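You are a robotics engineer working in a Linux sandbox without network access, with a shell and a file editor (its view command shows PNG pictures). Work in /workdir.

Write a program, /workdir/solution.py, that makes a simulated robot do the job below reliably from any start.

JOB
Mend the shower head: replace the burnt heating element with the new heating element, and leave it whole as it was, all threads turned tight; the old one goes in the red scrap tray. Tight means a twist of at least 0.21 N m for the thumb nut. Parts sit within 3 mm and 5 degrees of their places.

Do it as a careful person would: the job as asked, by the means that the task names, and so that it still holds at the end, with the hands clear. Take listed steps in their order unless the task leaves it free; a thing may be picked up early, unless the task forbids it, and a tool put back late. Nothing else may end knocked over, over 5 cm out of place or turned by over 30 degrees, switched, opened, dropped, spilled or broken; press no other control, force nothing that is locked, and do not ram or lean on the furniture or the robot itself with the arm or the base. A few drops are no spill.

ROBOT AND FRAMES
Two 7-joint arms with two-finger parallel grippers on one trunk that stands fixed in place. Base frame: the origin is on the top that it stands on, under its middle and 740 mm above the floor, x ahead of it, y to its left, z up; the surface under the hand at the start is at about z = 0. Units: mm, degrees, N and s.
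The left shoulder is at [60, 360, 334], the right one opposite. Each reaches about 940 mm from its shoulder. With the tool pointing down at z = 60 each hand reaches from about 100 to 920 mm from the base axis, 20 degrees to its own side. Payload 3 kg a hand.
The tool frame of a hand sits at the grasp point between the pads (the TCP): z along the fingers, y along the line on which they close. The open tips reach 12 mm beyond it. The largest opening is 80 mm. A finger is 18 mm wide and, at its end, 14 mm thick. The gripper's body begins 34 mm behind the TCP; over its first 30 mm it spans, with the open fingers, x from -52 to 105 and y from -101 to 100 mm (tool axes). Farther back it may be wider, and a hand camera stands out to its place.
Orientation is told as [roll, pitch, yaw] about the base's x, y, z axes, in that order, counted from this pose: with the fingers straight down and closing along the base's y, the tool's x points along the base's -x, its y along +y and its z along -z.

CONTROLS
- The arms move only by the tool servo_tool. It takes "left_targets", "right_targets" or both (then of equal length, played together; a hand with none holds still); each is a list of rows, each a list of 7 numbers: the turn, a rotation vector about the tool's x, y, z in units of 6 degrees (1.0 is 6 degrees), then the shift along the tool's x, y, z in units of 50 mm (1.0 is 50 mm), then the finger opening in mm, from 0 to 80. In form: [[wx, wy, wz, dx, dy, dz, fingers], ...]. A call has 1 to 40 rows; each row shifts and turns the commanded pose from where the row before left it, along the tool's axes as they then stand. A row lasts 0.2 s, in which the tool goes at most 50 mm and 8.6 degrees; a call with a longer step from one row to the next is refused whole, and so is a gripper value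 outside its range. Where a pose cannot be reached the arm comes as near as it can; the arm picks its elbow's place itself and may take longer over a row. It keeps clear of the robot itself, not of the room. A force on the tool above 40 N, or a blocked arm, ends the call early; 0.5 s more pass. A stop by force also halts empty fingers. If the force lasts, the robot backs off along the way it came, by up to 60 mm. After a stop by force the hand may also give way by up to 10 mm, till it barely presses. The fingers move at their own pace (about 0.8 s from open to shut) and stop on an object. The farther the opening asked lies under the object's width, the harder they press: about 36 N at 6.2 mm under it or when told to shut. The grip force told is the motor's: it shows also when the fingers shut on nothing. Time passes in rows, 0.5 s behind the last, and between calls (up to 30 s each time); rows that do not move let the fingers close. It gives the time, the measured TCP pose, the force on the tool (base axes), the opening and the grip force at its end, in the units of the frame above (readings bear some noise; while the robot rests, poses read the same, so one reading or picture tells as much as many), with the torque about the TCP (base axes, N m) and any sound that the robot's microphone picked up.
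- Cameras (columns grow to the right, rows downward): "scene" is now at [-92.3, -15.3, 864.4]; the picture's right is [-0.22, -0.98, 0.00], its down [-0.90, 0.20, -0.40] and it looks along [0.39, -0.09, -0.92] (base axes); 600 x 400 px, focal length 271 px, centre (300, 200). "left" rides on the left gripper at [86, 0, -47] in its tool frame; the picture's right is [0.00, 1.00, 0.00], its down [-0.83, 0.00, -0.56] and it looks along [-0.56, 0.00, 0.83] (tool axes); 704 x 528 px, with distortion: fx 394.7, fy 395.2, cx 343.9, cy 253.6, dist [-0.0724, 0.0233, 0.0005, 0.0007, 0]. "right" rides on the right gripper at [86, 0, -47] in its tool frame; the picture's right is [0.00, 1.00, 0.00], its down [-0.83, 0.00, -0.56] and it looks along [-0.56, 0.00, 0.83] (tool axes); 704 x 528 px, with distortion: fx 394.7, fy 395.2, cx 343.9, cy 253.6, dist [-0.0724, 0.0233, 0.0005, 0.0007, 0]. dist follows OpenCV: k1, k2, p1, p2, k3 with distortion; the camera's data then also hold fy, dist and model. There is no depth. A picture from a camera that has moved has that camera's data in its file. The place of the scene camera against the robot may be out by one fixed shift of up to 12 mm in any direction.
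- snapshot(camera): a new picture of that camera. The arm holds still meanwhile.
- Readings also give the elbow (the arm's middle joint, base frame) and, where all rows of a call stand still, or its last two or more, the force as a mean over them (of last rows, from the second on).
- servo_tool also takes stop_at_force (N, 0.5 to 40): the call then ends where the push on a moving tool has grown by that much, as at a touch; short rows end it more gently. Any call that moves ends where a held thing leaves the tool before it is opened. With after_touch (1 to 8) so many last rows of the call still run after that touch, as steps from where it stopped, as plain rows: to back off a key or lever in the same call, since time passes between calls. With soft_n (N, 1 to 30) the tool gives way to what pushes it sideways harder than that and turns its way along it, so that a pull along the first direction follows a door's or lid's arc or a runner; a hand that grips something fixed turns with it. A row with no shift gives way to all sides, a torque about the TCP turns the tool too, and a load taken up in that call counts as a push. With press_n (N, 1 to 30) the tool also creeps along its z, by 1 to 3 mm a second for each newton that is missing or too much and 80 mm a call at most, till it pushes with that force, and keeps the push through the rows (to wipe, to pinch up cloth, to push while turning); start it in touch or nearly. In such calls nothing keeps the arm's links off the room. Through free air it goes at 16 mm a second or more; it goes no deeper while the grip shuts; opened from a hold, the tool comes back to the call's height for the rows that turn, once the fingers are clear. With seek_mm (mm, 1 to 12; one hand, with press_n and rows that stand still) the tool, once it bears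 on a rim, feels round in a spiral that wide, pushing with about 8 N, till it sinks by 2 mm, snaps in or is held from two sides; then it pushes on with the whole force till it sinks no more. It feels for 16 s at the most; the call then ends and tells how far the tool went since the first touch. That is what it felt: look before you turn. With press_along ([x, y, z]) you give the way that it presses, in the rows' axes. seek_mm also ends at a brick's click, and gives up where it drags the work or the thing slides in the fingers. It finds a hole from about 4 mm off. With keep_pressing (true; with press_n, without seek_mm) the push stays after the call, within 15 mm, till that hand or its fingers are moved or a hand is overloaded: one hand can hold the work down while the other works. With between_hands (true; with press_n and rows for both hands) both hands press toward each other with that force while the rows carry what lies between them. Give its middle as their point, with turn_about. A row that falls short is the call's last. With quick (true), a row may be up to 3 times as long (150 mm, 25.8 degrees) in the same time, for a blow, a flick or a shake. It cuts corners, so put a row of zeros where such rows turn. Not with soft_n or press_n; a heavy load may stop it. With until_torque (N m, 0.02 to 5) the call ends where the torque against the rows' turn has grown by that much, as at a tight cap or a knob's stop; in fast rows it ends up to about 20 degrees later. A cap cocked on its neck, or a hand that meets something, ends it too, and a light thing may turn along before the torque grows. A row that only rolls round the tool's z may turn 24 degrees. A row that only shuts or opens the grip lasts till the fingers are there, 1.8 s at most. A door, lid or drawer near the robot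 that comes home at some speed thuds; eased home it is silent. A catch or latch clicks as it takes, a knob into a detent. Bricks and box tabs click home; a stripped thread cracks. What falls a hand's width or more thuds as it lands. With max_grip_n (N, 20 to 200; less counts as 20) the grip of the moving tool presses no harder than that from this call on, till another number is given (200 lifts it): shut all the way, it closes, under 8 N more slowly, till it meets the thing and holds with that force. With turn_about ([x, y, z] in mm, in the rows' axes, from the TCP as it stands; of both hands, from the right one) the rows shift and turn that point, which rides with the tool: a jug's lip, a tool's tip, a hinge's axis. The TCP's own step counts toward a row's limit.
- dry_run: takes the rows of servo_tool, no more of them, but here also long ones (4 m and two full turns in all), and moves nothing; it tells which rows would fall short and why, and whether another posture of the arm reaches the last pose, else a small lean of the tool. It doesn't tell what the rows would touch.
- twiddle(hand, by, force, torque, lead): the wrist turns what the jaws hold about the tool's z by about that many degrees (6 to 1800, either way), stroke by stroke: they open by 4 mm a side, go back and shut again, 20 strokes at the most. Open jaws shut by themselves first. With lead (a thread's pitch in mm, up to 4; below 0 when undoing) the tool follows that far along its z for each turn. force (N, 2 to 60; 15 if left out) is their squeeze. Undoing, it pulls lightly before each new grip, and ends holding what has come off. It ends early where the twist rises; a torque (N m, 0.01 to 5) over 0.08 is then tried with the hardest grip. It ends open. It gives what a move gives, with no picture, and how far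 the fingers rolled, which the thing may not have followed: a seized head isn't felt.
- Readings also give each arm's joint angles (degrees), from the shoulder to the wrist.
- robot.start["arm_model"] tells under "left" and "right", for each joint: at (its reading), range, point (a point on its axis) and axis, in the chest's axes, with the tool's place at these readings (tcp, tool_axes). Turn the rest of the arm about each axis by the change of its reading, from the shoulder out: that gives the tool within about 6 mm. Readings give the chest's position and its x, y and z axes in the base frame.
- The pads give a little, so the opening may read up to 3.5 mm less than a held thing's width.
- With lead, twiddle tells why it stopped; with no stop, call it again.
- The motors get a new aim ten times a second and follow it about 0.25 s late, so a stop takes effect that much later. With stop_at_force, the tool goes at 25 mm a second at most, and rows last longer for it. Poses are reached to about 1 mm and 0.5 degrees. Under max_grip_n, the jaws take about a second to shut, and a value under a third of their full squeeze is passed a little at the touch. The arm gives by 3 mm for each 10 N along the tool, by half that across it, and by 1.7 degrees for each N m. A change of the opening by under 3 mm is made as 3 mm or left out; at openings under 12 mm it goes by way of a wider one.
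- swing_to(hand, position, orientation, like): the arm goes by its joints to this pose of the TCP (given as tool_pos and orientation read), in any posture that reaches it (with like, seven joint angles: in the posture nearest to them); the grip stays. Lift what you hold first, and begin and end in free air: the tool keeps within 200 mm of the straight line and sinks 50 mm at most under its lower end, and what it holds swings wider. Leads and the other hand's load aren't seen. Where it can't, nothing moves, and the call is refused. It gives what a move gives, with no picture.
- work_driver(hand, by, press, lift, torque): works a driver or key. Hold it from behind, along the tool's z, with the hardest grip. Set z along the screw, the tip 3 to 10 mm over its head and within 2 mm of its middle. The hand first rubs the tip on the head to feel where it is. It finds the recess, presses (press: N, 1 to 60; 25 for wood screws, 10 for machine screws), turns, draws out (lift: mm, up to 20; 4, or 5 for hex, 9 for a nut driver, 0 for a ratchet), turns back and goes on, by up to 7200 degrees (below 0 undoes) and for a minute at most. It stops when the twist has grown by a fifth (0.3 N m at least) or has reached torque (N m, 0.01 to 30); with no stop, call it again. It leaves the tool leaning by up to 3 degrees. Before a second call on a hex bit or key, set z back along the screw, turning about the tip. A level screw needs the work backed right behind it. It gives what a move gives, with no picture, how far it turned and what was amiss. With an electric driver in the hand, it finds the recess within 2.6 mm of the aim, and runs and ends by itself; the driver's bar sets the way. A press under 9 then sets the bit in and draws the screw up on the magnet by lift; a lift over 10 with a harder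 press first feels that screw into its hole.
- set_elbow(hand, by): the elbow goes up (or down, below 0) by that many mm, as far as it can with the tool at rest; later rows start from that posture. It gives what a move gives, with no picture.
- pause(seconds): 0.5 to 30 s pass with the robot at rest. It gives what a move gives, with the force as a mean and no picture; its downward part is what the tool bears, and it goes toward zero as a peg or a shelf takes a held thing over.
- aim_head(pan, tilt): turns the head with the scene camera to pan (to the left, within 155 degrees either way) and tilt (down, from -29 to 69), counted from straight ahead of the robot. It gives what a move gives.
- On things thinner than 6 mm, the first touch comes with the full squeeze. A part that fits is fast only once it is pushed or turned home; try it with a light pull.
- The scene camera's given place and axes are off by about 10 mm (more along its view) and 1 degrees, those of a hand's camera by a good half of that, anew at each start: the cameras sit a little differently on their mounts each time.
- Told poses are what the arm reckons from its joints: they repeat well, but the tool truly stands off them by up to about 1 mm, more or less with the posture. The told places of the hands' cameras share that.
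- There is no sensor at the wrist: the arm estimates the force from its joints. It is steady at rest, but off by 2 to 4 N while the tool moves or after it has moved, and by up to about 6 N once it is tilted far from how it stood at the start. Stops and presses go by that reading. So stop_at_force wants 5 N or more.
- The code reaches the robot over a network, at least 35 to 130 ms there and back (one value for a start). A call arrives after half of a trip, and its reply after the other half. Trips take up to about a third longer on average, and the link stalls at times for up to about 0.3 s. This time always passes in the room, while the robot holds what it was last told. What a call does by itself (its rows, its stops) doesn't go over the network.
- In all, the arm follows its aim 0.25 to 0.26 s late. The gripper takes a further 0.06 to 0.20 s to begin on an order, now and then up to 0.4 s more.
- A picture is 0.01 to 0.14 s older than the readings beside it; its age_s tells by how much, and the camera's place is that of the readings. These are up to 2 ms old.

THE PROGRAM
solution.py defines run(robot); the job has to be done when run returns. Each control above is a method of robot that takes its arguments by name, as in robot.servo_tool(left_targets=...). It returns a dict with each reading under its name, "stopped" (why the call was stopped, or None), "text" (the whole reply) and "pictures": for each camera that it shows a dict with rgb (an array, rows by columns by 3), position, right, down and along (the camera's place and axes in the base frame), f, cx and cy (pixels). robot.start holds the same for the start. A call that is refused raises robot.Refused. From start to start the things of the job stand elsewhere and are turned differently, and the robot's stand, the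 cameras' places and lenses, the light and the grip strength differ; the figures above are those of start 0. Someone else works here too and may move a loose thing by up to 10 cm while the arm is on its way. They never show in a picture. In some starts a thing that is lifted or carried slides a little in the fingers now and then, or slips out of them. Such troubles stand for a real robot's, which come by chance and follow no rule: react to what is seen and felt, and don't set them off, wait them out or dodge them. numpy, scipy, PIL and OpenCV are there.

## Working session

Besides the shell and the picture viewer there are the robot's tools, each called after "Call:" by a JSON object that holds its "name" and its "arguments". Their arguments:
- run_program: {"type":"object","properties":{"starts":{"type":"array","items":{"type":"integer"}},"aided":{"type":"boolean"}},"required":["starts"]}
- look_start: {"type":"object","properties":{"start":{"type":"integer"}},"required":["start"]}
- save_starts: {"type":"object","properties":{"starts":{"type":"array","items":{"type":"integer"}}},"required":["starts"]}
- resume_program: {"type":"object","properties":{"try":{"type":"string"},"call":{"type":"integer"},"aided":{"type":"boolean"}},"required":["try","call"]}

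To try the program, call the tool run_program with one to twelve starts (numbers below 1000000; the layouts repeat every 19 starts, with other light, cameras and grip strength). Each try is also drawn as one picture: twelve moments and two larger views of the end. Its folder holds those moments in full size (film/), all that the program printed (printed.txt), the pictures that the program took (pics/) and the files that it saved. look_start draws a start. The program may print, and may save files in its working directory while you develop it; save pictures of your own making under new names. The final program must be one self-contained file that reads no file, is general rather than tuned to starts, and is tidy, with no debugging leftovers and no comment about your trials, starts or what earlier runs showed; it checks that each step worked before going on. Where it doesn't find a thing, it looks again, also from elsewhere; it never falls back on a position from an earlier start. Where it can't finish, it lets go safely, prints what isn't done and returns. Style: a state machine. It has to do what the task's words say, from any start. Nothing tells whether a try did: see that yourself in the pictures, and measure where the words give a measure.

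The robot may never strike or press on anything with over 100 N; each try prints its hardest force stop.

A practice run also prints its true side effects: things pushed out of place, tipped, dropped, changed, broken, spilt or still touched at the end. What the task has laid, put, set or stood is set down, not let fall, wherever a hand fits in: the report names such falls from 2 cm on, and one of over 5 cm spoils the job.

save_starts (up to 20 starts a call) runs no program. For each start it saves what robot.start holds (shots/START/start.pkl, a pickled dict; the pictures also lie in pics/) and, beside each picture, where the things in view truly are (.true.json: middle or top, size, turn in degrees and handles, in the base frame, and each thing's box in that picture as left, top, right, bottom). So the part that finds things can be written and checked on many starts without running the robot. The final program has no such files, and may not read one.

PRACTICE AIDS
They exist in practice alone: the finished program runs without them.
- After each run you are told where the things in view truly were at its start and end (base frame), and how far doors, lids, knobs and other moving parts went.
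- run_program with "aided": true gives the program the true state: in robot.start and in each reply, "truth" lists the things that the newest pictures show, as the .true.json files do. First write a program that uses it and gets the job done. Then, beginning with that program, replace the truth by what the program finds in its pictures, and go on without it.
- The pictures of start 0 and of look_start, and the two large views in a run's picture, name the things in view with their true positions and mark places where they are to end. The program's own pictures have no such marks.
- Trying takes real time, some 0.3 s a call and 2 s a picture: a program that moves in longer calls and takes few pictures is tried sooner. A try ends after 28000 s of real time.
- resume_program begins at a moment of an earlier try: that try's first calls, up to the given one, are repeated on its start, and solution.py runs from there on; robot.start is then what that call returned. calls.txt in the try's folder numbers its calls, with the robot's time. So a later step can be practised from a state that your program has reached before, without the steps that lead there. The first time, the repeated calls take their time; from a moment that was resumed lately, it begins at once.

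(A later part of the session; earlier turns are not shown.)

```bash
cd /workdir; cat src/e_plan.py
```

```text
# --------------------------------------------------------------------------- what is where, and how to move it

TILTS = (0.0, 18.0, 32.0, SLANT, -15.0, -25.0)   # the hand's tilts on the bench, in the order of preference
RIGHTING = ((-25.0, 50.0), (50.0, -25.0))        # changes of tilt that tip a part on to its next face
MARGINS = (6.0, 0.0)                             # mm beside the hand; the second is the last resort
HANDY, AWKWARD = 100.0, 300.0                    # costs of a grasp, beyond its distance from the head


class Place(Enum):
    BENCH = auto()
    TRAY = auto()
    ROD = auto()
    PERCH = auto()   # on top of another part


@dataclass
class Grip:
    """How the hand holds a part: its tilts at the grasp and the release, and whether it closes on the part's ends."""
    part: Part
    first: float
    last: float
    endwise: bool = False

    @property
    def width(self):
        return self.part.height if self.endwise else self.part.width

    @property
    def opening(self):
        return self.width + 17

    def point(self, pose):
        """Where the fingers take the part: high enough for their tips to clear what it rests on."""
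        part = self.part
        above_axis = part.radius - 8 if self.endwise else 5
        point = pose(part.hold * UP) if stands(pose) else pose(part.middle) + above_axis * UP
        return point + max(0, part.bottom(pose) + least_height(self.first) - point[2]) * UP

    def yaws(self, pose):
        """The yaws for taking a leaning part, such that the change of tilt raises its top; None where any will do."""
        if not 45 < pose.lean < 170:
            return None
        heading = math.degrees(math.atan2(pose.axes[1, 2], pose.axes[0, 2])) + 90 * self.endwise
        if self.part.reversible or self.first == self.last:
            return [heading, heading + 180]
        return [heading + 180 * (self.last > self.first)]


@dataclass
class Move:
    """One part's way from where it is to a goal. `grasp` and `release` are the tool's poses."""
    grip: Grip
    goal: Place
    arm: Arm
    grasp: Pose
    release: Pose
    in_hand: Pose   # the part's pose in the tool's frame
    cost: float

    @property
    def part(self):
        return self.grip.part

    @property
    def put(self):
        """The part's pose when it is let go."""
        return self.release @ self.in_hand


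def stands(pose):
    return pose.lean < 45


def settled(part, pose, level):
    """The resting pose on that level into which the part tips from this pose."""
    top = pose.axes[:, 2] * (-1 if part.reversible and pose.lean > 90 else 1)
    lean = min(part.leans, key=lambda lean: abs(lean - math.degrees(math.acos(np.clip(top[2], -1, 1)))))
    return part.resting(pose(part.middle) * LEVEL + level * UP, lean, math.degrees(math.atan2(top[1], top[0])))


def alike(tool, other, apart):
    """Whether two tool poses put both ends of the gripper's body within that many mm of each other."""
    ends = [[0, -100, -80], [0, 100, -80]]
    return np.linalg.norm(tool(ends) - other(ends), axis=1).max() < apart


def distinct(stances, apart, most):
    """The first few of these (cost, tool pose) that are not alike."""
    chosen = []
    for cost, tool in stances:
        if not any(alike(tool, other, apart) for _, other in chosen):
            chosen.append((cost, tool))
        if len(chosen) == most:
            break
    return chosen


class World:
    """The things of the job, as last seen."""

    def __init__(self, arms, bench, head, tray):
        self.arms, self.bench, self.head, self.tray = arms, bench, head, tray
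        self.mended = (ELEMENT, CORE, FILTER, SPRAY, NUT, CAP)   # what belongs on the rod, from the bottom up
        self.stack = (BURNT, *self.mended[1:])                   # what is seated on it
        self.loose = {}                                          # the poses of the other parts
        self.trail = {}                                          # where each part was last seen or held
        self.nut_top = UP                                        # no picture shows which way up the nut is
        self.margin = MARGINS[0]

    def note(self, seen):
        """Take in the sighting of a loose part."""
        if seen.part in (CHAMBER, RING) and CORE in self.mended:
            self.mended = (ELEMENT, CHAMBER, RING, *self.mended[2:])
            self.loose[CHAMBER] = upright(*seen.pose.at[:2])
        overturned = seen.part is NUT and seen.pose.axes[:, 2] @ self.nut_top < -0.3
        self.loose[seen.part] = NUT.overturned(seen.pose) if overturned else seen.pose
        self.trail[seen.part] = seen.pose(seen.part.middle)

    def forget(self, part):
        self.stack = tuple(other for other in self.stack if other is not part)
        self.loose.pop(part, None)

    def missing(self):
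        return [part for part in (BURNT, *self.mended) if part not in self.stack and part not in self.loose]

    def pose_of(self, part):
        return upright(*self.head[:2], part.seat) if part in self.stack else self.loose[part]

    def on_rod(self, at):
        return math.dist(at[:2], self.head[:2]) < 12

    def place_of(self, at):
        """The place of something that rests on that point."""
        if self.on_rod(at):
            return Place.ROD
        if at[2] > TRAY_RIM:
            return Place.PERCH
        inside = np.all(np.abs(self.tray.inverse()(at)[:2]) < np.array(TRAY_SIZE) / 2)
        return Place.TRAY if inside else Place.BENCH

    def find(self, view, part, head, around, reach):
        """Sightings of the part near a point: on the bench, in the tray, on another part or on the rod."""
        levels = [(around * LEVEL, reach)]
        if part is RING:
            levels.append((around * LEVEL + CHAMBER.height * UP, reach))
        if math.dist(around[:2], head[:2]) < reach:
            yield from sightings_on_rod(view, part, head)
            levels += [(head + (SPRAY.seat + NOZZLE_LEVEL) * UP, SPRAY.radius)] * (SPRAY in self.stack)
        others = [(pose(other.middle), other.radius) for other, pose in self.loose.items() if other is not part]
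        for middle, radius in levels:
            spots = [spot - part.middle for spot in colour_spots(view, part, middle + part.middle, radius)]
            for spot in [spot for spot in spots if self.can_lie_at(spot, others)][:3]:
                yield from sightings_at(view, part, spot + TRAY_FLOOR * UP * (self.place_of(spot) is Place.TRAY))

    def find_any_form(self, view, part, head, around, reach):
        """As find; but a fall can part the chamber from its ring, or leave the ring askew on top of it."""
        yield from self.find(view, part, head, around, reach)
        if part is CORE:
            yield from self.find(view, CHAMBER, head, around, reach)
            for seen in self.find(view, RING, head, around, reach):
                if self.place_of(RING.foot(seen.pose)) is Place.PERCH:
                    yield replace(seen, score=seen.score - 0.35)   # it shows as well where it sits true

    def can_lie_at(self, spot, others):
        if self.place_of(spot) is Place.PERCH:
            return math.dist(spot[:2], self.head[:2]) > NUT.radius + 5
        taken = any(math.dist(spot[:2], at[:2]) < radius for at, radius in [*others, (self.head, BOWL_RADIUS)])
        return self.bench.is_open(spot) and not taken

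    def stripped(self):
        """A copy in which the taking apart is over."""
        later = copy(self)
        if BURNT in self.stack:
            later.stack = ()
        return later

    def next_to_fit(self):
        return next((part for part in self.mended if part not in self.stack), None)

    def tasks(self):
        """(part, goal) for what can be done next, the most pressing first. None is left when the job is done."""
        def home(part):
            return Place.TRAY if part is BURNT else Place.BENCH

        places = {part: self.place_of(part.foot(pose)) for part, pose in self.loose.items()}
        stranded = [(part, home(part)) for part in places if places[part] in (Place.ROD, Place.PERCH)]
        if stranded:
            return stranded
        tasks = [(part, home(part)) for part, pose in self.loose.items()
                 if places[part] is not home(part) or not (stands(pose) or part is BURNT)]
        if BURNT in self.stack:
            if self.awkwardness(ELEMENT, self.loose[ELEMENT], self.stripped().skyline(ELEMENT)) > AWKWARD:
                tasks.append((ELEMENT, Place.BENCH))   # set it ready while there is still room
            return [*tasks, (self.stack[-1], home(self.stack[-1]))]
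        part = self.next_to_fit()
        if part is None:
            return tasks
        if part not in dict(tasks):
            tasks.append((part, Place.ROD))
        near = sorted(self.loose, key=lambda other: math.dist(self.loose[other].at, self.loose[part].at))
        return tasks + [(other, Place.BENCH) for other in near[1:] if other is not BURNT
                        and math.dist(self.loose[other].at, self.loose[part].at) < other.radius + 130]

    def posts(self, but):
        """The loose parts as (place, radius, top)."""
        return [(pose(part.middle), np.linalg.norm((pose(part.corners) - pose(part.middle)) * LEVEL, axis=1).max(),
                 pose(part.corners)[:, 2].max()) for part, pose in self.loose.items() if part is not but]

    def skyline(self, part, place=Place.BENCH):
        """What the hand must keep clear of while it has this part at that place."""
        posts = self.posts(but=part)
        if place is not Place.ROD:
            posts += [(self.head, BOWL_RADIUS, BOWL_RIM), (self.head, 8, ROD_TOP)]
            posts += [(self.head, radius, other.seat + height) for other in self.stack if other is not part
                      for radius, height in other.profile[2:]]
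        level = part.bottom(self.loose[part]) if place is Place.PERCH else 0
        return self.bench.skyline(posts, None if place is Place.TRAY else self.tray, level, self.margin)

    def stances(self, arm, grip, skyline, points, tilt, yaws=None):
        """(cost, tool pose) for the tool at any of these points and yaws, the cheapest first."""
        if yaws is None:
            swivels = np.tile(np.arange(-135.0, 136, 15 if len(points) > 1 else 5), (len(points), 1))
        else:
            swivels = wrapped(np.array(yaws) - arm.bearing(points)[:, None])
        at, swivels = np.repeat(points, swivels.shape[1], axis=0), swivels.ravel()
        axes = tool_axes(np.column_stack([0 * swivels, tilt + 0 * swivels, arm.bearing(at) + swivels]))
        stretch = np.linalg.norm((at + axes @ WRIST - arm.shoulder) * LEVEL, axis=1)
        cost = 0.6 * np.abs(swivels) + 3 * np.maximum(np.abs(stretch - 540) - 150, 0)
        cost += np.linalg.norm((at - self.head) * LEVEL, axis=1)
        cost += 4 * np.maximum(220 - np.linalg.norm(at * LEVEL, axis=1), 0)   # the mast hinders the arms
        within = (stretch > 230) & (stretch < 760) & (np.linalg.norm((at - arm.shoulder) * LEVEL, axis=1) > 170)
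        order = [index for index in np.argsort(cost) if within[index] and abs(swivels[index]) < 150]
        stances = []
        for first in range(0, len(order), 200):
            some = order[first:first + 200]
            crowding = self.bench.crowding(skyline, hand_points(at[some], axes[some], grip.opening, arm.shoulder))
            stances += [(cost[i] + 150 * c, Pose(at[i], axes[i])) for i, c in zip(some, crowding) if c < np.inf]
            if np.sum(crowding == 0) > 60:
                break
        return sorted(stances, key=lambda stance: stance[0])

    def grasps(self, arm, grip, skyline, pose):
        """Stances for taking the part at that pose."""
        return self.stances(arm, grip, skyline, grip.point(pose)[None], grip.first, grip.yaws(pose))

    def claim(self, part, feet, place=Place.BENCH):
        """Points that the part and the hand will take up at the best of these feet."""
        skyline, grip = self.skyline(part, place), Grip(part, part.tilt, part.tilt)
        ways = [(cost, arm, tool) for arm in self.arms
                for cost, tool in self.stances(arm, grip, skyline, feet + part.hold * UP, part.tilt)[:1]]
        if not ways:
            return np.empty((0, 3))
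        _, arm, tool = min(ways, key=lambda way: way[0])
        hand = hand_points(tool.at[None], tool.axes[None], grip.opening, arm.shoulder)[0]
        return np.vstack([hand, tool.at * LEVEL, tool.at * LEVEL + (part.radius + 10) * circle(12)])

    def free_places(self, part, claimed):
        """Bare places on the mat where the part stands clear of all that is there now and of the claimed points."""
        feet = level_grid(BENCH_MIDDLE, 200, 720, 20).reshape(-1, 3)
        feet = feet[self.bench.read(self.bench.elbow_room, feet) > part.radius + 22]
        others = [(self.head, 95), (self.tray.at, 60), *(post[:2] for post in self.posts(but=None)),
                  *((point, -10) for point in claimed[claimed[:, 2] < part.height + 15])]
        for at, radius in others:
            feet = feet[np.linalg.norm((feet - at) * LEVEL, axis=1) > radius + part.radius + 45]
        return feet

    def parking_places(self, part):
        """Free places for the part: first those that leave room for the parts that are to be moved after it,
        which are harder to place, and then all."""
        later, claimed = self.stripped(), [np.empty((0, 3))]
        waiting = later.next_to_fit()
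        if waiting in self.loose and waiting is not part:
            claimed.append(later.claim(waiting, self.loose[waiting].at[None]))
        for other in self.stack if BURNT in self.stack else ():
            if other is BURNT and part is not BURNT:
                claimed.append(later.claim(BURNT, self.tray(TRAY_FLOOR * UP)[None], Place.TRAY))
            elif other is not part:
                claimed.append(later.claim(other, later.free_places(other, np.vstack(claimed))))
            later.stack += (other,)
        counts = sorted({len(claimed), len(claimed[:2]), 1}, reverse=True)
        return [self.free_places(part, np.vstack(claimed[:count])) for count in counts]

    def feet_at(self, part, goal):
        if goal is Place.BENCH:
            return self.parking_places(part)
        return [(self.head + part.seat * UP if goal is Place.ROD else self.tray(TRAY_FLOOR * UP))[None]]

    def releases(self, arm, grip, skyline, feet, in_hand):
        """Stances that bring the held part to rest on any of these feet."""
        held = Pose(np.zeros(3), tool_axes([0, grip.last, 0])) @ in_hand
        height = max(-grip.part.bottom(held), least_height(grip.last))
        return self.stances(arm, grip, skyline, feet + height * UP, grip.last)

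    def grips(self, part, pose, goal):
        """The grips that bring the part from that pose to its goal, or nearer to standing."""
        if not stands(pose) and goal is not Place.TRAY:
            return [Grip(part, *tilts) for tilts in RIGHTING]
        at_rod = goal is Place.ROD or self.on_rod(pose.at)
        return [Grip(part, tilt, tilt) for tilt in ([part.tilt] if at_rod else TILTS)]

    def ways(self, part, pose, goal, grips, most):
        """Moves of the part from that pose to a goal with any of these grips, the best first."""
        here, there = self.skyline(part, self.place_of(part.foot(pose))), self.skyline(part, goal)
        for feet in self.feet_at(part, goal):
            for grip in grips:
                moves = []
                for arm in self.arms:
                    grasps = distinct(self.grasps(arm, grip, here, pose), 20, 25)
                    if grasps:
                        releases = self.releases(arm, grip, there, feet, grasps[0][1].inverse() @ pose)
                        moves += [Move(grip, goal, arm, grasp, release, grasp.inverse() @ pose, first + second)
                                  for second, release in distinct(releases, 45, most) for first, grasp in grasps]
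                yield from sorted(moves, key=lambda move: move.cost)

    def moves(self, part, goal):
        """Ways to bring the part to its goal; then ways to a place from which the hand can get on with it."""
        pose = self.pose_of(part)
        if stands(pose):
            pose = upright(*(pose(part.hold * UP) - part.hold * UP))
        elif part.width < 1.9 * part.radius:
            return   # overturned, it is too wide for the fingers
        if goal is not Place.BENCH or self.on_rod(pose.at):
            yield from self.ways(part, pose, goal, self.grips(part, pose, goal), 5)
        elif not stands(pose):
            yield from self.handy_ways(part, pose, self.grips(part, pose, goal))
        if not self.on_rod(pose.at):
            grips = [Grip(part, tilt, tilt, endwise) for endwise in {False, abs(pose.lean - 90) < 20} for tilt in TILTS]
            yield from self.handy_ways(part, pose, grips)

    def handy_ways(self, part, pose, grips):
        """Moves to a place on the bench from which the part can be taken again, the handy ones first."""
        skyline, second_best = self.skyline(part), []
        for move in self.ways(part, pose, Place.BENCH, grips, 20):
            cost = self.awkwardness(part, settled(part, move.put, 0), skyline)
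            if move.grip.first != move.grip.last and math.dist(move.release(WRIST)[:2], self.head[:2]) < 230:
                cost += AWKWARD   # a change of tilt swings the elbow, so it needs room
            if cost < HANDY:
                yield move
            elif cost < np.inf:
                second_best.append((2 * cost + move.cost, move))
        yield from (move for _, move in sorted(second_best, key=lambda way: way[0]))

    def awkwardness(self, part, pose, skyline):
        """How hard it is for a hand to get on with the part from that pose."""
        grips = self.grips(part, pose, Place.TRAY if part is BURNT else Place.ROD)
        costs = [cost for arm in self.arms for grip in grips for cost, _ in self.grasps(arm, grip, skyline, pose)]
        return min(costs, default=np.inf) - math.dist(pose.at[:2], self.head[:2])

    def escapes(self, move):
        """Ways to put down the part that is held on this move."""
        skyline = self.skyline(move.part)
        for feet in self.parking_places(move.part):
            for _, release in distinct(self.releases(move.arm, move.grip, skyline, feet, move.in_hand), 45, 10):
                yield replace(move, goal=Place.BENCH, release=release)

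    def vantages(self, skyline, spot):
        """(arm, stops) that bring a hand's camera high over a spot or near it, the nearest first."""
        places = level_grid(spot * LEVEL + (TRAVEL + 25) * UP, 120, 120, 120).reshape(-1, 3)
        stances = [(math.dist(at[:2], spot[:2]) + abs(math.dist(at[:2], arm.shoulder[:2]) - 450) / 3, arm, at)
                   for arm in self.arms for at in places if math.dist(at[:2], arm.shoulder[:2]) > 250 and at[0] > 100]
        for _, arm, at in sorted(stances, key=lambda stance: stance[0]):
            yield arm, self.crossing(arm, skyline, arm.aim, arm.stance(at, 30))

    def crossing(self, arm, skyline, start, end, load=np.empty((0, 3))):
        """The poses between which the hand crosses from above `start` to above `end`, with points that it carries."""
        height = min(start.at[2], end.at[2]) + 30 if len(load) else TRAVEL
        way = arm.between(at_height(start, height), at_height(end, height), np.linspace(0, 1, 30))
        at, axes = np.array([pose.at for pose in way]), np.array([pose.axes for pose in way])
        points = [hand_points(at, axes, 65, arm.shoulder), at[:, None] + load @ axes.transpose(0, 2, 1)]
        height += max(0, self.bench.headroom(skyline, np.concatenate(points, axis=1)))
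        return [at_height(start, max(height, start.at[2])), at_height(end, max(height, end.at[2]))]

    def carrying(self, move, skyline, start):
        """The crossing of a move, from `start` on."""
        load = move.in_hand(np.vstack([move.part.corners, np.zeros(3)]))
        return self.crossing(move.arm, skyline, start, move.release, load)
```

```bash
cd /workdir; cat src/b_sight.py
```

```text
# --------------------------------------------------------------------------- seeing

SEEN = 0.62       # the least score of a sighting
SEEN_AFAR = 0.7   # the same for the scene camera, whose few pixels match by chance more often
SURE = 0.95       # a sighting with this score ends a search


class View:
    """One picture with its camera; `mount` corrects the told camera pose (degrees, mm)."""

    def __init__(self, picture, mount=np.zeros(6)):
        self.rgb = np.asarray(picture['rgb'])
        axes = np.array([picture['right'], picture['down'], picture['along']], float).T
        self.told = Pose(np.array(picture['position'], float), Rotation.from_matrix(axes).as_matrix())
        self.focal = np.array([picture['f'], picture.get('fy', picture['f'])], float)
        self.centre = np.array([picture['cx'], picture['cy']], float)
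        self.bend = np.array(picture.get('dist', np.zeros(5)), float)
        self.lab = cv2.GaussianBlur(cv2.cvtColor(self.rgb.astype(np.float32) / 255, cv2.COLOR_RGB2Lab), (0, 0), 0.8)
        self.remount(mount)

    def remount(self, mount):
        self.camera = self.told @ Pose(mount[3:], turn(mount[:3]))

    def pixels(self, points):
        """Where points show in the picture; far outside it for points out of sight."""
        local = self.camera.inverse()(points)
        flat = local[..., :2] / np.maximum(local[..., 2:], 1.0)
        x, y = flat[..., 0], flat[..., 1]
        square = x * x + y * y
        k1, k2, p1, p2, k3 = self.bend
        radial = 1 + square * (k1 + square * (k2 + square * k3))
        bent = np.stack([x * radial + 2 * p1 * x * y + p2 * (square + 2 * x * x),
                         y * radial + 2 * p2 * x * y + p1 * (square + 2 * y * y)], -1)
        return np.where((square < 3)[..., None], bent * self.focal + self.centre, -1e4)

    def sights(self, pixels):
        """The lines of sight through pixels, in the camera's axes."""
        lens = np.array([[self.focal[0], 0, self.centre[0]], [0, self.focal[1], self.centre[1]], [0, 0, 1]])
        flat = cv2.undistortPoints(np.asarray(pixels, float).reshape(-1, 1, 2), lens, self.bend).reshape(-1, 2)
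        return np.column_stack([flat, np.ones(len(flat))])

    def inside(self, pixels):
        return np.all((pixels > 2) & (pixels < np.array(self.rgb.shape[1::-1]) - 3), axis=-1)

    @staticmethod
    def sample(image, pixels):
        """The image at a two-dimensional array of pixels."""
        return cv2.remap(image, pixels.astype(np.float32), None, cv2.INTER_LINEAR, borderMode=cv2.BORDER_REPLICATE)

    def contrast(self, pixels, normals):
        """How much the colour changes across edges that lie at these pixels."""
        step = self.sample(self.lab, pixels + normals) - self.sample(self.lab, pixels - normals)
        return np.linalg.norm(step, axis=-1)

    def pixel_size(self, point):
        return np.linalg.norm(point - self.camera.at) / self.focal[0]

    @cached_property
    def colours(self):
        """A mask for each colour, judged against the mat so that light and colour cast drop out."""
        log = np.log(cv2.GaussianBlur(self.rgb.astype(np.float32), (0, 0), 0.7) + 8)
        tint = np.dstack([log[..., 0] - log[..., 1], log[..., 2] - log[..., 1], log[..., 1]])
        bench = self.pixels(level_grid(np.array([225.0, 0, 0]), 225, 600, 8)).reshape(-1, 2)
        bench = bench[self.inside(bench)]
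        seen = self.sample(tint, bench[None])[0] if len(bench) > 100 else tint[::8, ::8].reshape(-1, 3)
        green = -seen[:, 0] - seen[:, 1]
        red, blue, light = np.moveaxis(tint - np.median(seen[green >= np.percentile(green, 55)], axis=0), -1, 0)
        plain = (red > 0.08) & (red < 0.6) & (red + blue > 0.17) & (blue - red < 0.3)
        pale = (red > 0.05) & (red < 0.6) & (red + blue + 0.4 * light > 0.25) & (blue - red < 0.3) & (light > 0.1)
        masks = dict(mat=(red + blue < 0.15) & (red < 0.2) & (blue - red < 0.3) & (light > -1.2) & ~pale,
                     blue=blue - red > 0.45,
                     red=(red > 0.8) & (blue > -0.6),
                     brass=(red - blue > 0.6) & (blue < -0.25),
                     beige=(red > 0.11) & (red - blue > 0.12) & (light > -0.5),
                     pale=pale,
                     grey=plain & (light < 0.4),
                     dark=plain & (light < -0.25))
        return {name: mask.astype(np.float32) for name, mask in masks.items()}

    def shows(self, colours, points):
        """For a two-dimensional array of points: 1 where they show one of these colours, else 0."""
        pixels = self.pixels(points)
        return np.max([self.sample(self.colours[colour], pixels) for colour in colours], axis=0) * self.inside(pixels)


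def level_grid(middle, reach_x, reach_y, step):
    """A level grid of points round `middle`, indexed by x and then y."""
    xs, ys = np.meshgrid(np.arange(-reach_x, reach_x + 1e-6, step), np.arange(-reach_y, reach_y + 1e-6, step),
                         indexing='ij')
    return middle + np.dstack([xs, ys, np.zeros_like(xs)])


def disc(radius):
    """A round mask with that radius in cells."""
    span = np.arange(-math.ceil(radius), math.ceil(radius) + 1)
    return (np.hypot(span[:, None], span) <= radius + 0.3).astype(np.uint8)


def on_plane(camera, sights, plane):
    """Where lines of sight meet the xy plane of a pose, in that pose's x and y."""
    eye = plane.inverse() @ camera
    ways = sights @ eye.axes.T
    return eye.at[:2] - ways[:, :2] * (eye.at[2] / ways[:, 2:])


def visible_edges(part, eye):
    """Points and directions of the edges of a part that show from `eye`, all in the part's frame."""
    circles = part.corners[np.any(part.corners * LEVEL, axis=1)]
    points, ways = [circles], [unit(np.cross(UP, circles))]
    distance, bearing = math.hypot(*eye[:2]), math.atan2(eye[1], eye[0])
    for (radius, low), (radius_above, high) in zip(part.profile, part.profile[1:]):
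        if high == low:
            continue
        level_with_eye = radius + (radius_above - radius) * (eye[2] - low) / (high - low)
        if abs(level_with_eye) < distance:   # the side has an outline
            for angle in bearing + np.array([-1, 1]) * math.acos(level_with_eye / distance):
                outward = np.array([math.cos(angle), math.sin(angle), 0])
                ends = radius * outward + low * UP, radius_above * outward + high * UP
                points.append(np.linspace(*ends, int(math.dist(*ends) / min(3, part.radius / 8)) + 2)[1:-1])
                ways.append(np.tile(unit(ends[1] - ends[0]), (len(points[-1]), 1)))
    points, ways = np.vstack(points), np.vstack(ways)
    radii, heights = np.array(part.profile, float).T
    path = points[:, None] + unit(eye - points)[:, None] * np.geomspace(1.5, 80, 14)[:, None]
    body = np.interp(path[..., 2], heights + 1e-3 * np.arange(len(heights)), radii, left=0, right=0)
    shows = ~np.any(np.hypot(path[..., 0], path[..., 1]) < body - 0.25, axis=1)
    return points[shows], ways[shows]


def nudged(part, pose, change):
    """The pose shifted by change[:3] and turned about the part's middle by change[3:]."""
    axes = turn(change[3:]) @ pose.axes
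    return Pose(pose(part.middle) + change[:3] - axes @ part.middle, axes)


def drawn_edges(view, part, pose):
    """The part's edge points that lie in the picture, with their pixels and normals there."""
    points, ways = visible_edges(part, pose.inverse()(view.camera.at))
    pixels = view.pixels(pose(points))
    along = unit(view.pixels(pose(points + 0.3 * ways)) - pixels)
    keep = view.inside(pixels)
    return points[keep], pixels[keep], along[keep, ::-1] * [1, -1]


def slide_to_edges(view, part, pose, reach):
    """The pose shifted sideways, by up to `reach`, to where its edges meet most contrast."""
    points, _, normals = drawn_edges(view, part, pose)
    if len(points) < 20:
        return pose
    pixel = view.pixel_size(pose.at)
    step = max(0.7, 1.5 * pixel, reach / 12)
    shifts = level_grid(np.zeros(3), step * (reach // step), step * (reach // step), step).reshape(-1, 3)
    contrast = view.contrast(view.pixels(pose(points) + shifts[:, None]), 0.8 * step / pixel * normals)
    return pose.shifted(shifts[np.argmax(np.mean(contrast / (contrast + 8), axis=1))])


def fit_edges(view, part, pose, spread):
    """Fit the pose to the picture's edges, as far as `spread` (mm, degrees) lets each of its six
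    coordinates move. Returns the pose and the share of the part's edges that were found."""
    spread = np.maximum(np.asarray(spread, float), 1e-3)
    change, share = np.zeros(6), 0.0
    for window in np.round(np.geomspace(max(4, 1.5 / view.pixel_size(pose.at)), 2, 6)):
        points, pixels, normals = drawn_edges(view, part, nudged(part, pose, change))
        if len(points) < 20:
            return pose, 0.0
        offsets = np.arange(-window, window + 0.1, 0.25)
        contrast = view.contrast(pixels[:, None] + offsets[:, None] * normals[:, None], normals[:, None])
        best = contrast.argmax(axis=1)
        miss = offsets[best]
        found = (contrast.max(axis=1) > 3) & (np.abs(miss) < window)
        share = np.sum(found & (np.abs(miss) < 1.3)) / (len(found) + 25)   # a few edges fit by chance
        slopes = np.column_stack([
            np.sum((view.pixels(nudged(part, pose, change + 0.1 * way)(points)) - pixels) * normals, axis=1) / 0.1
            for way in np.eye(6)])
        step = np.zeros(6)
        for _ in range(4):
            weight = 0.1 * found / (1 + ((miss - slopes @ step) / (window / 3)) ** 2) ** 2
            step = np.linalg.solve(slopes.T @ (weight[:, None] * slopes) + np.diag(spread ** -2),
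                                   slopes.T @ (weight * miss) - change / spread ** 2)
        change += step
    return nudged(part, pose, change), share


def colour_match(view, part, pose, shifts=np.zeros((1, 3))):
    """For each shift of the pose: the share of the part's colours within its outline, and just outside it."""
    corners, middle = pose(part.corners), pose(part.middle)
    outline = corners[np.argmax(view.pixels(corners) @ circle(24)[:, :2].T, axis=0)]
    spokes = np.vstack([outline, (outline + np.roll(outline, 1, axis=0)) / 2]) - middle
    return [view.shows(part.colours, middle + shifts[:, None] + np.vstack([s * spokes for s in scales])).mean(axis=1)
            for scales in ((0.5, 0.7, 0.88), (1.12, 1.3))]


def colour_spots(view, part, around, reach):
    """Points at the level of `around` where a patch of the part's colour and size shows, the best first."""
    cell, radius = 2.0, part.radius
    grid = level_grid(around, reach + radius + 10, reach + radius + 10, cell)
    shows = view.shows(part.colours, grid)
    inner, outer = (cv2.filter2D(shows, -1, disc(r / cell).astype(np.float32)) for r in (radius, radius + 9))
    area, ring_area = disc(radius / cell).sum(), disc((radius + 9) / cell).sum() - disc(radius / cell).sum()
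    score = inner / area - (outer - inner) / ring_area
    peaks = (score >= cv2.dilate(score, disc(radius / cell))) & (score > 0.2)
    spots = []
    for spot in grid[peaks][np.argsort(-score[peaks])]:
        if np.linalg.norm(spot - around) <= reach and all(np.linalg.norm(spot - s) > radius for s in spots):
            spots.append(spot)
    return spots


@dataclass
class Sighting:
    part: Part
    pose: Pose
    score: float


def best_of(sightings, least=SEEN):
    """The best of these sightings, or None if none is good enough."""
    best = max(sightings, key=lambda sighting: sighting.score, default=None)
    return best if best and best.score > least else None


def sighting(view, part, guess, reach, spread, stands_out=True):
    """The part fitted to the picture near a guess, scored by its edges and its colour."""
    pose, share = fit_edges(view, part, slide_to_edges(view, part, guess, reach), spread)
    within, outside = colour_match(view, part, pose)
    doubt = 0.15 * ('pale' in part.colours)             # much else in the room is pale
    doubt += 0.07 * (part is CAP and pose.lean < 45)    # this plain outline nearly fits the cap at any lean
    return Sighting(part, pose, share + 0.5 * (within[0] - outside[0] * stands_out) - doubt)


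def sightings_at(view, part, spot):
    """The part resting at the level of `spot` and near it: one sighting for each of its leans."""
    shifts = level_grid(np.zeros(3), part.radius, part.radius, part.radius / 6).reshape(-1, 3)
    for lean in (0, 90) if part.symmetric else part.leans:
        guesses = []
        for heading in range(0, 180 if part.symmetric else 360, 15) if lean % 180 else [0]:
            pose = part.resting(spot, lean, heading)
            match = np.subtract(*colour_match(view, part, pose, shifts))
            guesses.append((match.max(), pose.shifted(shifts[match.argmax()])))
        guesses.sort(key=lambda guess: -guess[0])
        fits = [sighting(view, part, pose, 5, (3, 3, 0, 0, 0, 15)) for _, pose in guesses[:6]]
        yield max(fits, key=lambda fit: fit.score)


def sightings_on_rod(view, part, head):
    """The part on the rod: at its seat, and at the heights that match its colour best."""
    seated = upright(*head[:2], part.seat)
    yield sighting(view, part, seated, 3, (1, 1, 2, 1, 1, 0), stands_out=False)   # the bowl behind it is pale, too
    rises = np.arange(3, ROD_TOP - part.seat + 1, 3)[:, None] * UP
    for rise in rises[np.argsort(-np.subtract(*colour_match(view, part, seated, rises)))[:6]]:
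        yield sighting(view, part, seated.shifted(rise), 3, (2, 2, 3, 3, 3, 0))


def find_head(view):
    """Where the axis of the whole shower head meets the bench, from its blue cap on the pale spray head; or None."""
    best, most = None, 0.25
    for spot in colour_spots(view, CAP, BENCH_MIDDLE + (CAP.seat + CAP.height - 4) * UP, 450)[:4]:
        spray = slide_to_edges(view, SPRAY, upright(*spot[:2], SPRAY.seat), 12)
        spray, share = fit_edges(view, SPRAY, spray, (3, 3, 0, 0, 0, 0))
        share *= view.shows(SPRAY.colours, spray(NOZZLE_RADII[1:, None, None] * circle(12) + NOZZLE_LEVEL * UP)).mean()
        if share > most:
            best, most = spray.at * LEVEL, share
    return best


def find_standing(view, part, reach):
    """A sighting of a part that stands upright on the bench, in a picture from afar; or None."""
    spots = colour_spots(view, part, BENCH_MIDDLE + part.middle, reach)
    return best_of((sighting(view, part, upright(*spot[:2]), 12, (3, 3, 0, 0, 0, 0)) for spot in spots[:8]), SEEN_AFAR)


def is_bare(view, at, radius):
    """Whether nothing but the mat shows round a point."""
    return view.shows(['mat'], at + np.linspace(0, radius, 6)[:, None, None] * circle(12)).mean() > 0.93


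def find_tray(view, around, reach):
    """The pose of the scrap tray, from the red patch of its size, or None."""
    cell = 2.0
    grid = level_grid(around * [1, 1, 0] + TRAY_RIM * UP, reach + 100, reach + 100, cell)
    red = cv2.morphologyEx((view.shows(['red'], grid) > 0.5).astype(np.uint8), cv2.MORPH_OPEN, disc(2))
    best, least = None, 24.0
    for outline in cv2.findContours(red, cv2.RETR_EXTERNAL, cv2.CHAIN_APPROX_SIMPLE)[0]:
        corners = cv2.boxPoints(cv2.minAreaRect(grid[outline[:, 0, 1], outline[:, 0, 0], :2].astype(np.float32)))
        short, long = sorted(np.diff(corners[:3].astype(float), axis=0), key=np.linalg.norm)
        misfit = np.abs(np.linalg.norm([short, long], axis=1) - TRAY_SIZE).max()
        if misfit < least:
            best = Pose(np.append(corners.mean(axis=0), 0), turn(math.degrees(math.atan2(*short[::-1])) * UP))
            least = misfit
    return best


def nozzle_misses(camera, sights, spray):
    """How far the nozzles seen lie off their circles on a spray head at that pose."""
    radii = np.linalg.norm(on_plane(camera, sights, spray @ upright(0, 0, NOZZLE_LEVEL)), axis=1)
    return radii - NOZZLE_RADII[np.abs(radii[:, None] - NOZZLE_RADII).argmin(axis=1)]


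def find_nozzles(view, guess, reach):
    """The spray head's pose from its nozzles, near `guess`, and the lines of sight to them; or None."""
    grey = view.rgb.astype(np.float32).mean(axis=2)
    ground = cv2.morphologyEx(grey, cv2.MORPH_CLOSE, np.ones((13, 13), np.uint8))
    _, _, sizes, middles = cv2.connectedComponentsWithStats(((grey < 0.72 * ground) & (ground > 50)).astype(np.uint8))
    middles = middles[(sizes[:, 4] >= 2) & (sizes[:, 2:4].max(axis=1) < 14)]
    if len(middles) < 40:
        return None
    sights = view.sights(middles)
    shifts = level_grid(np.zeros(3), reach, reach, 1.5).reshape(-1, 3)
    scores = []
    for rise in np.arange(-12, 12.1, 3):
        flat = on_plane(view.camera, sights, guess @ upright(0, 0, NOZZLE_LEVEL + rise))
        flat = flat[np.linalg.norm(flat, axis=1) < 45 + 1.5 * reach]
        radii = np.linalg.norm(flat - shifts[:, None, :2], axis=2)
        hits = np.exp(-np.abs(radii[..., None] - NOZZLE_RADII).min(axis=2) ** 2).sum(axis=1)
        scores.append((hits.max(), *(shifts[hits.argmax()] + rise * UP)))
    pose = guess @ upright(*max(scores)[1:])
    for scale in (0.8, 0.25):
        near = sights[np.abs(nozzle_misses(view.camera, sights, pose)) < 3 * scale]
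        if len(near) < 40:
            return None
        fit = least_squares(lambda change: np.append(nozzle_misses(view.camera, near, nudged(SPRAY, pose, change)),
                                                     change / 100), np.zeros(6), loss='cauchy', f_scale=scale)
        pose = nudged(SPRAY, pose, fit.x)
    near = sights[np.abs(nozzle_misses(view.camera, sights, pose)) < 0.35]
    return (pose, near) if len(near) >= 40 else None


def calibrate(sightings):
    """A hand camera's mounting error and the head's axis, from (view, spray head pose, lines of sight) of
    the seated spray head."""
    in_camera = [view.camera.inverse() @ pose for view, pose, _ in sightings]

    def misses(unknown):
        mount = Pose(unknown[3:6], turn(unknown[:3]))
        out = [unknown[:3] / 0.6, unknown[3:6] / 7]
        for (view, _, _), seen in zip(sightings, in_camera):
            spray = view.told @ mount @ seen
            out += [(spray(NOZZLE_LEVEL * UP) - [*unknown[6:], SPRAY.seat + NOZZLE_LEVEL]) / 0.4,
                    np.degrees(spray.axes[:2, 2]) / 0.15]
        return np.concatenate(out)

    fit = least_squares(misses, np.append(np.zeros(6), sightings[0][1].at[:2]))
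    return fit.x[:6], np.append(fit.x[6:], 0)
```

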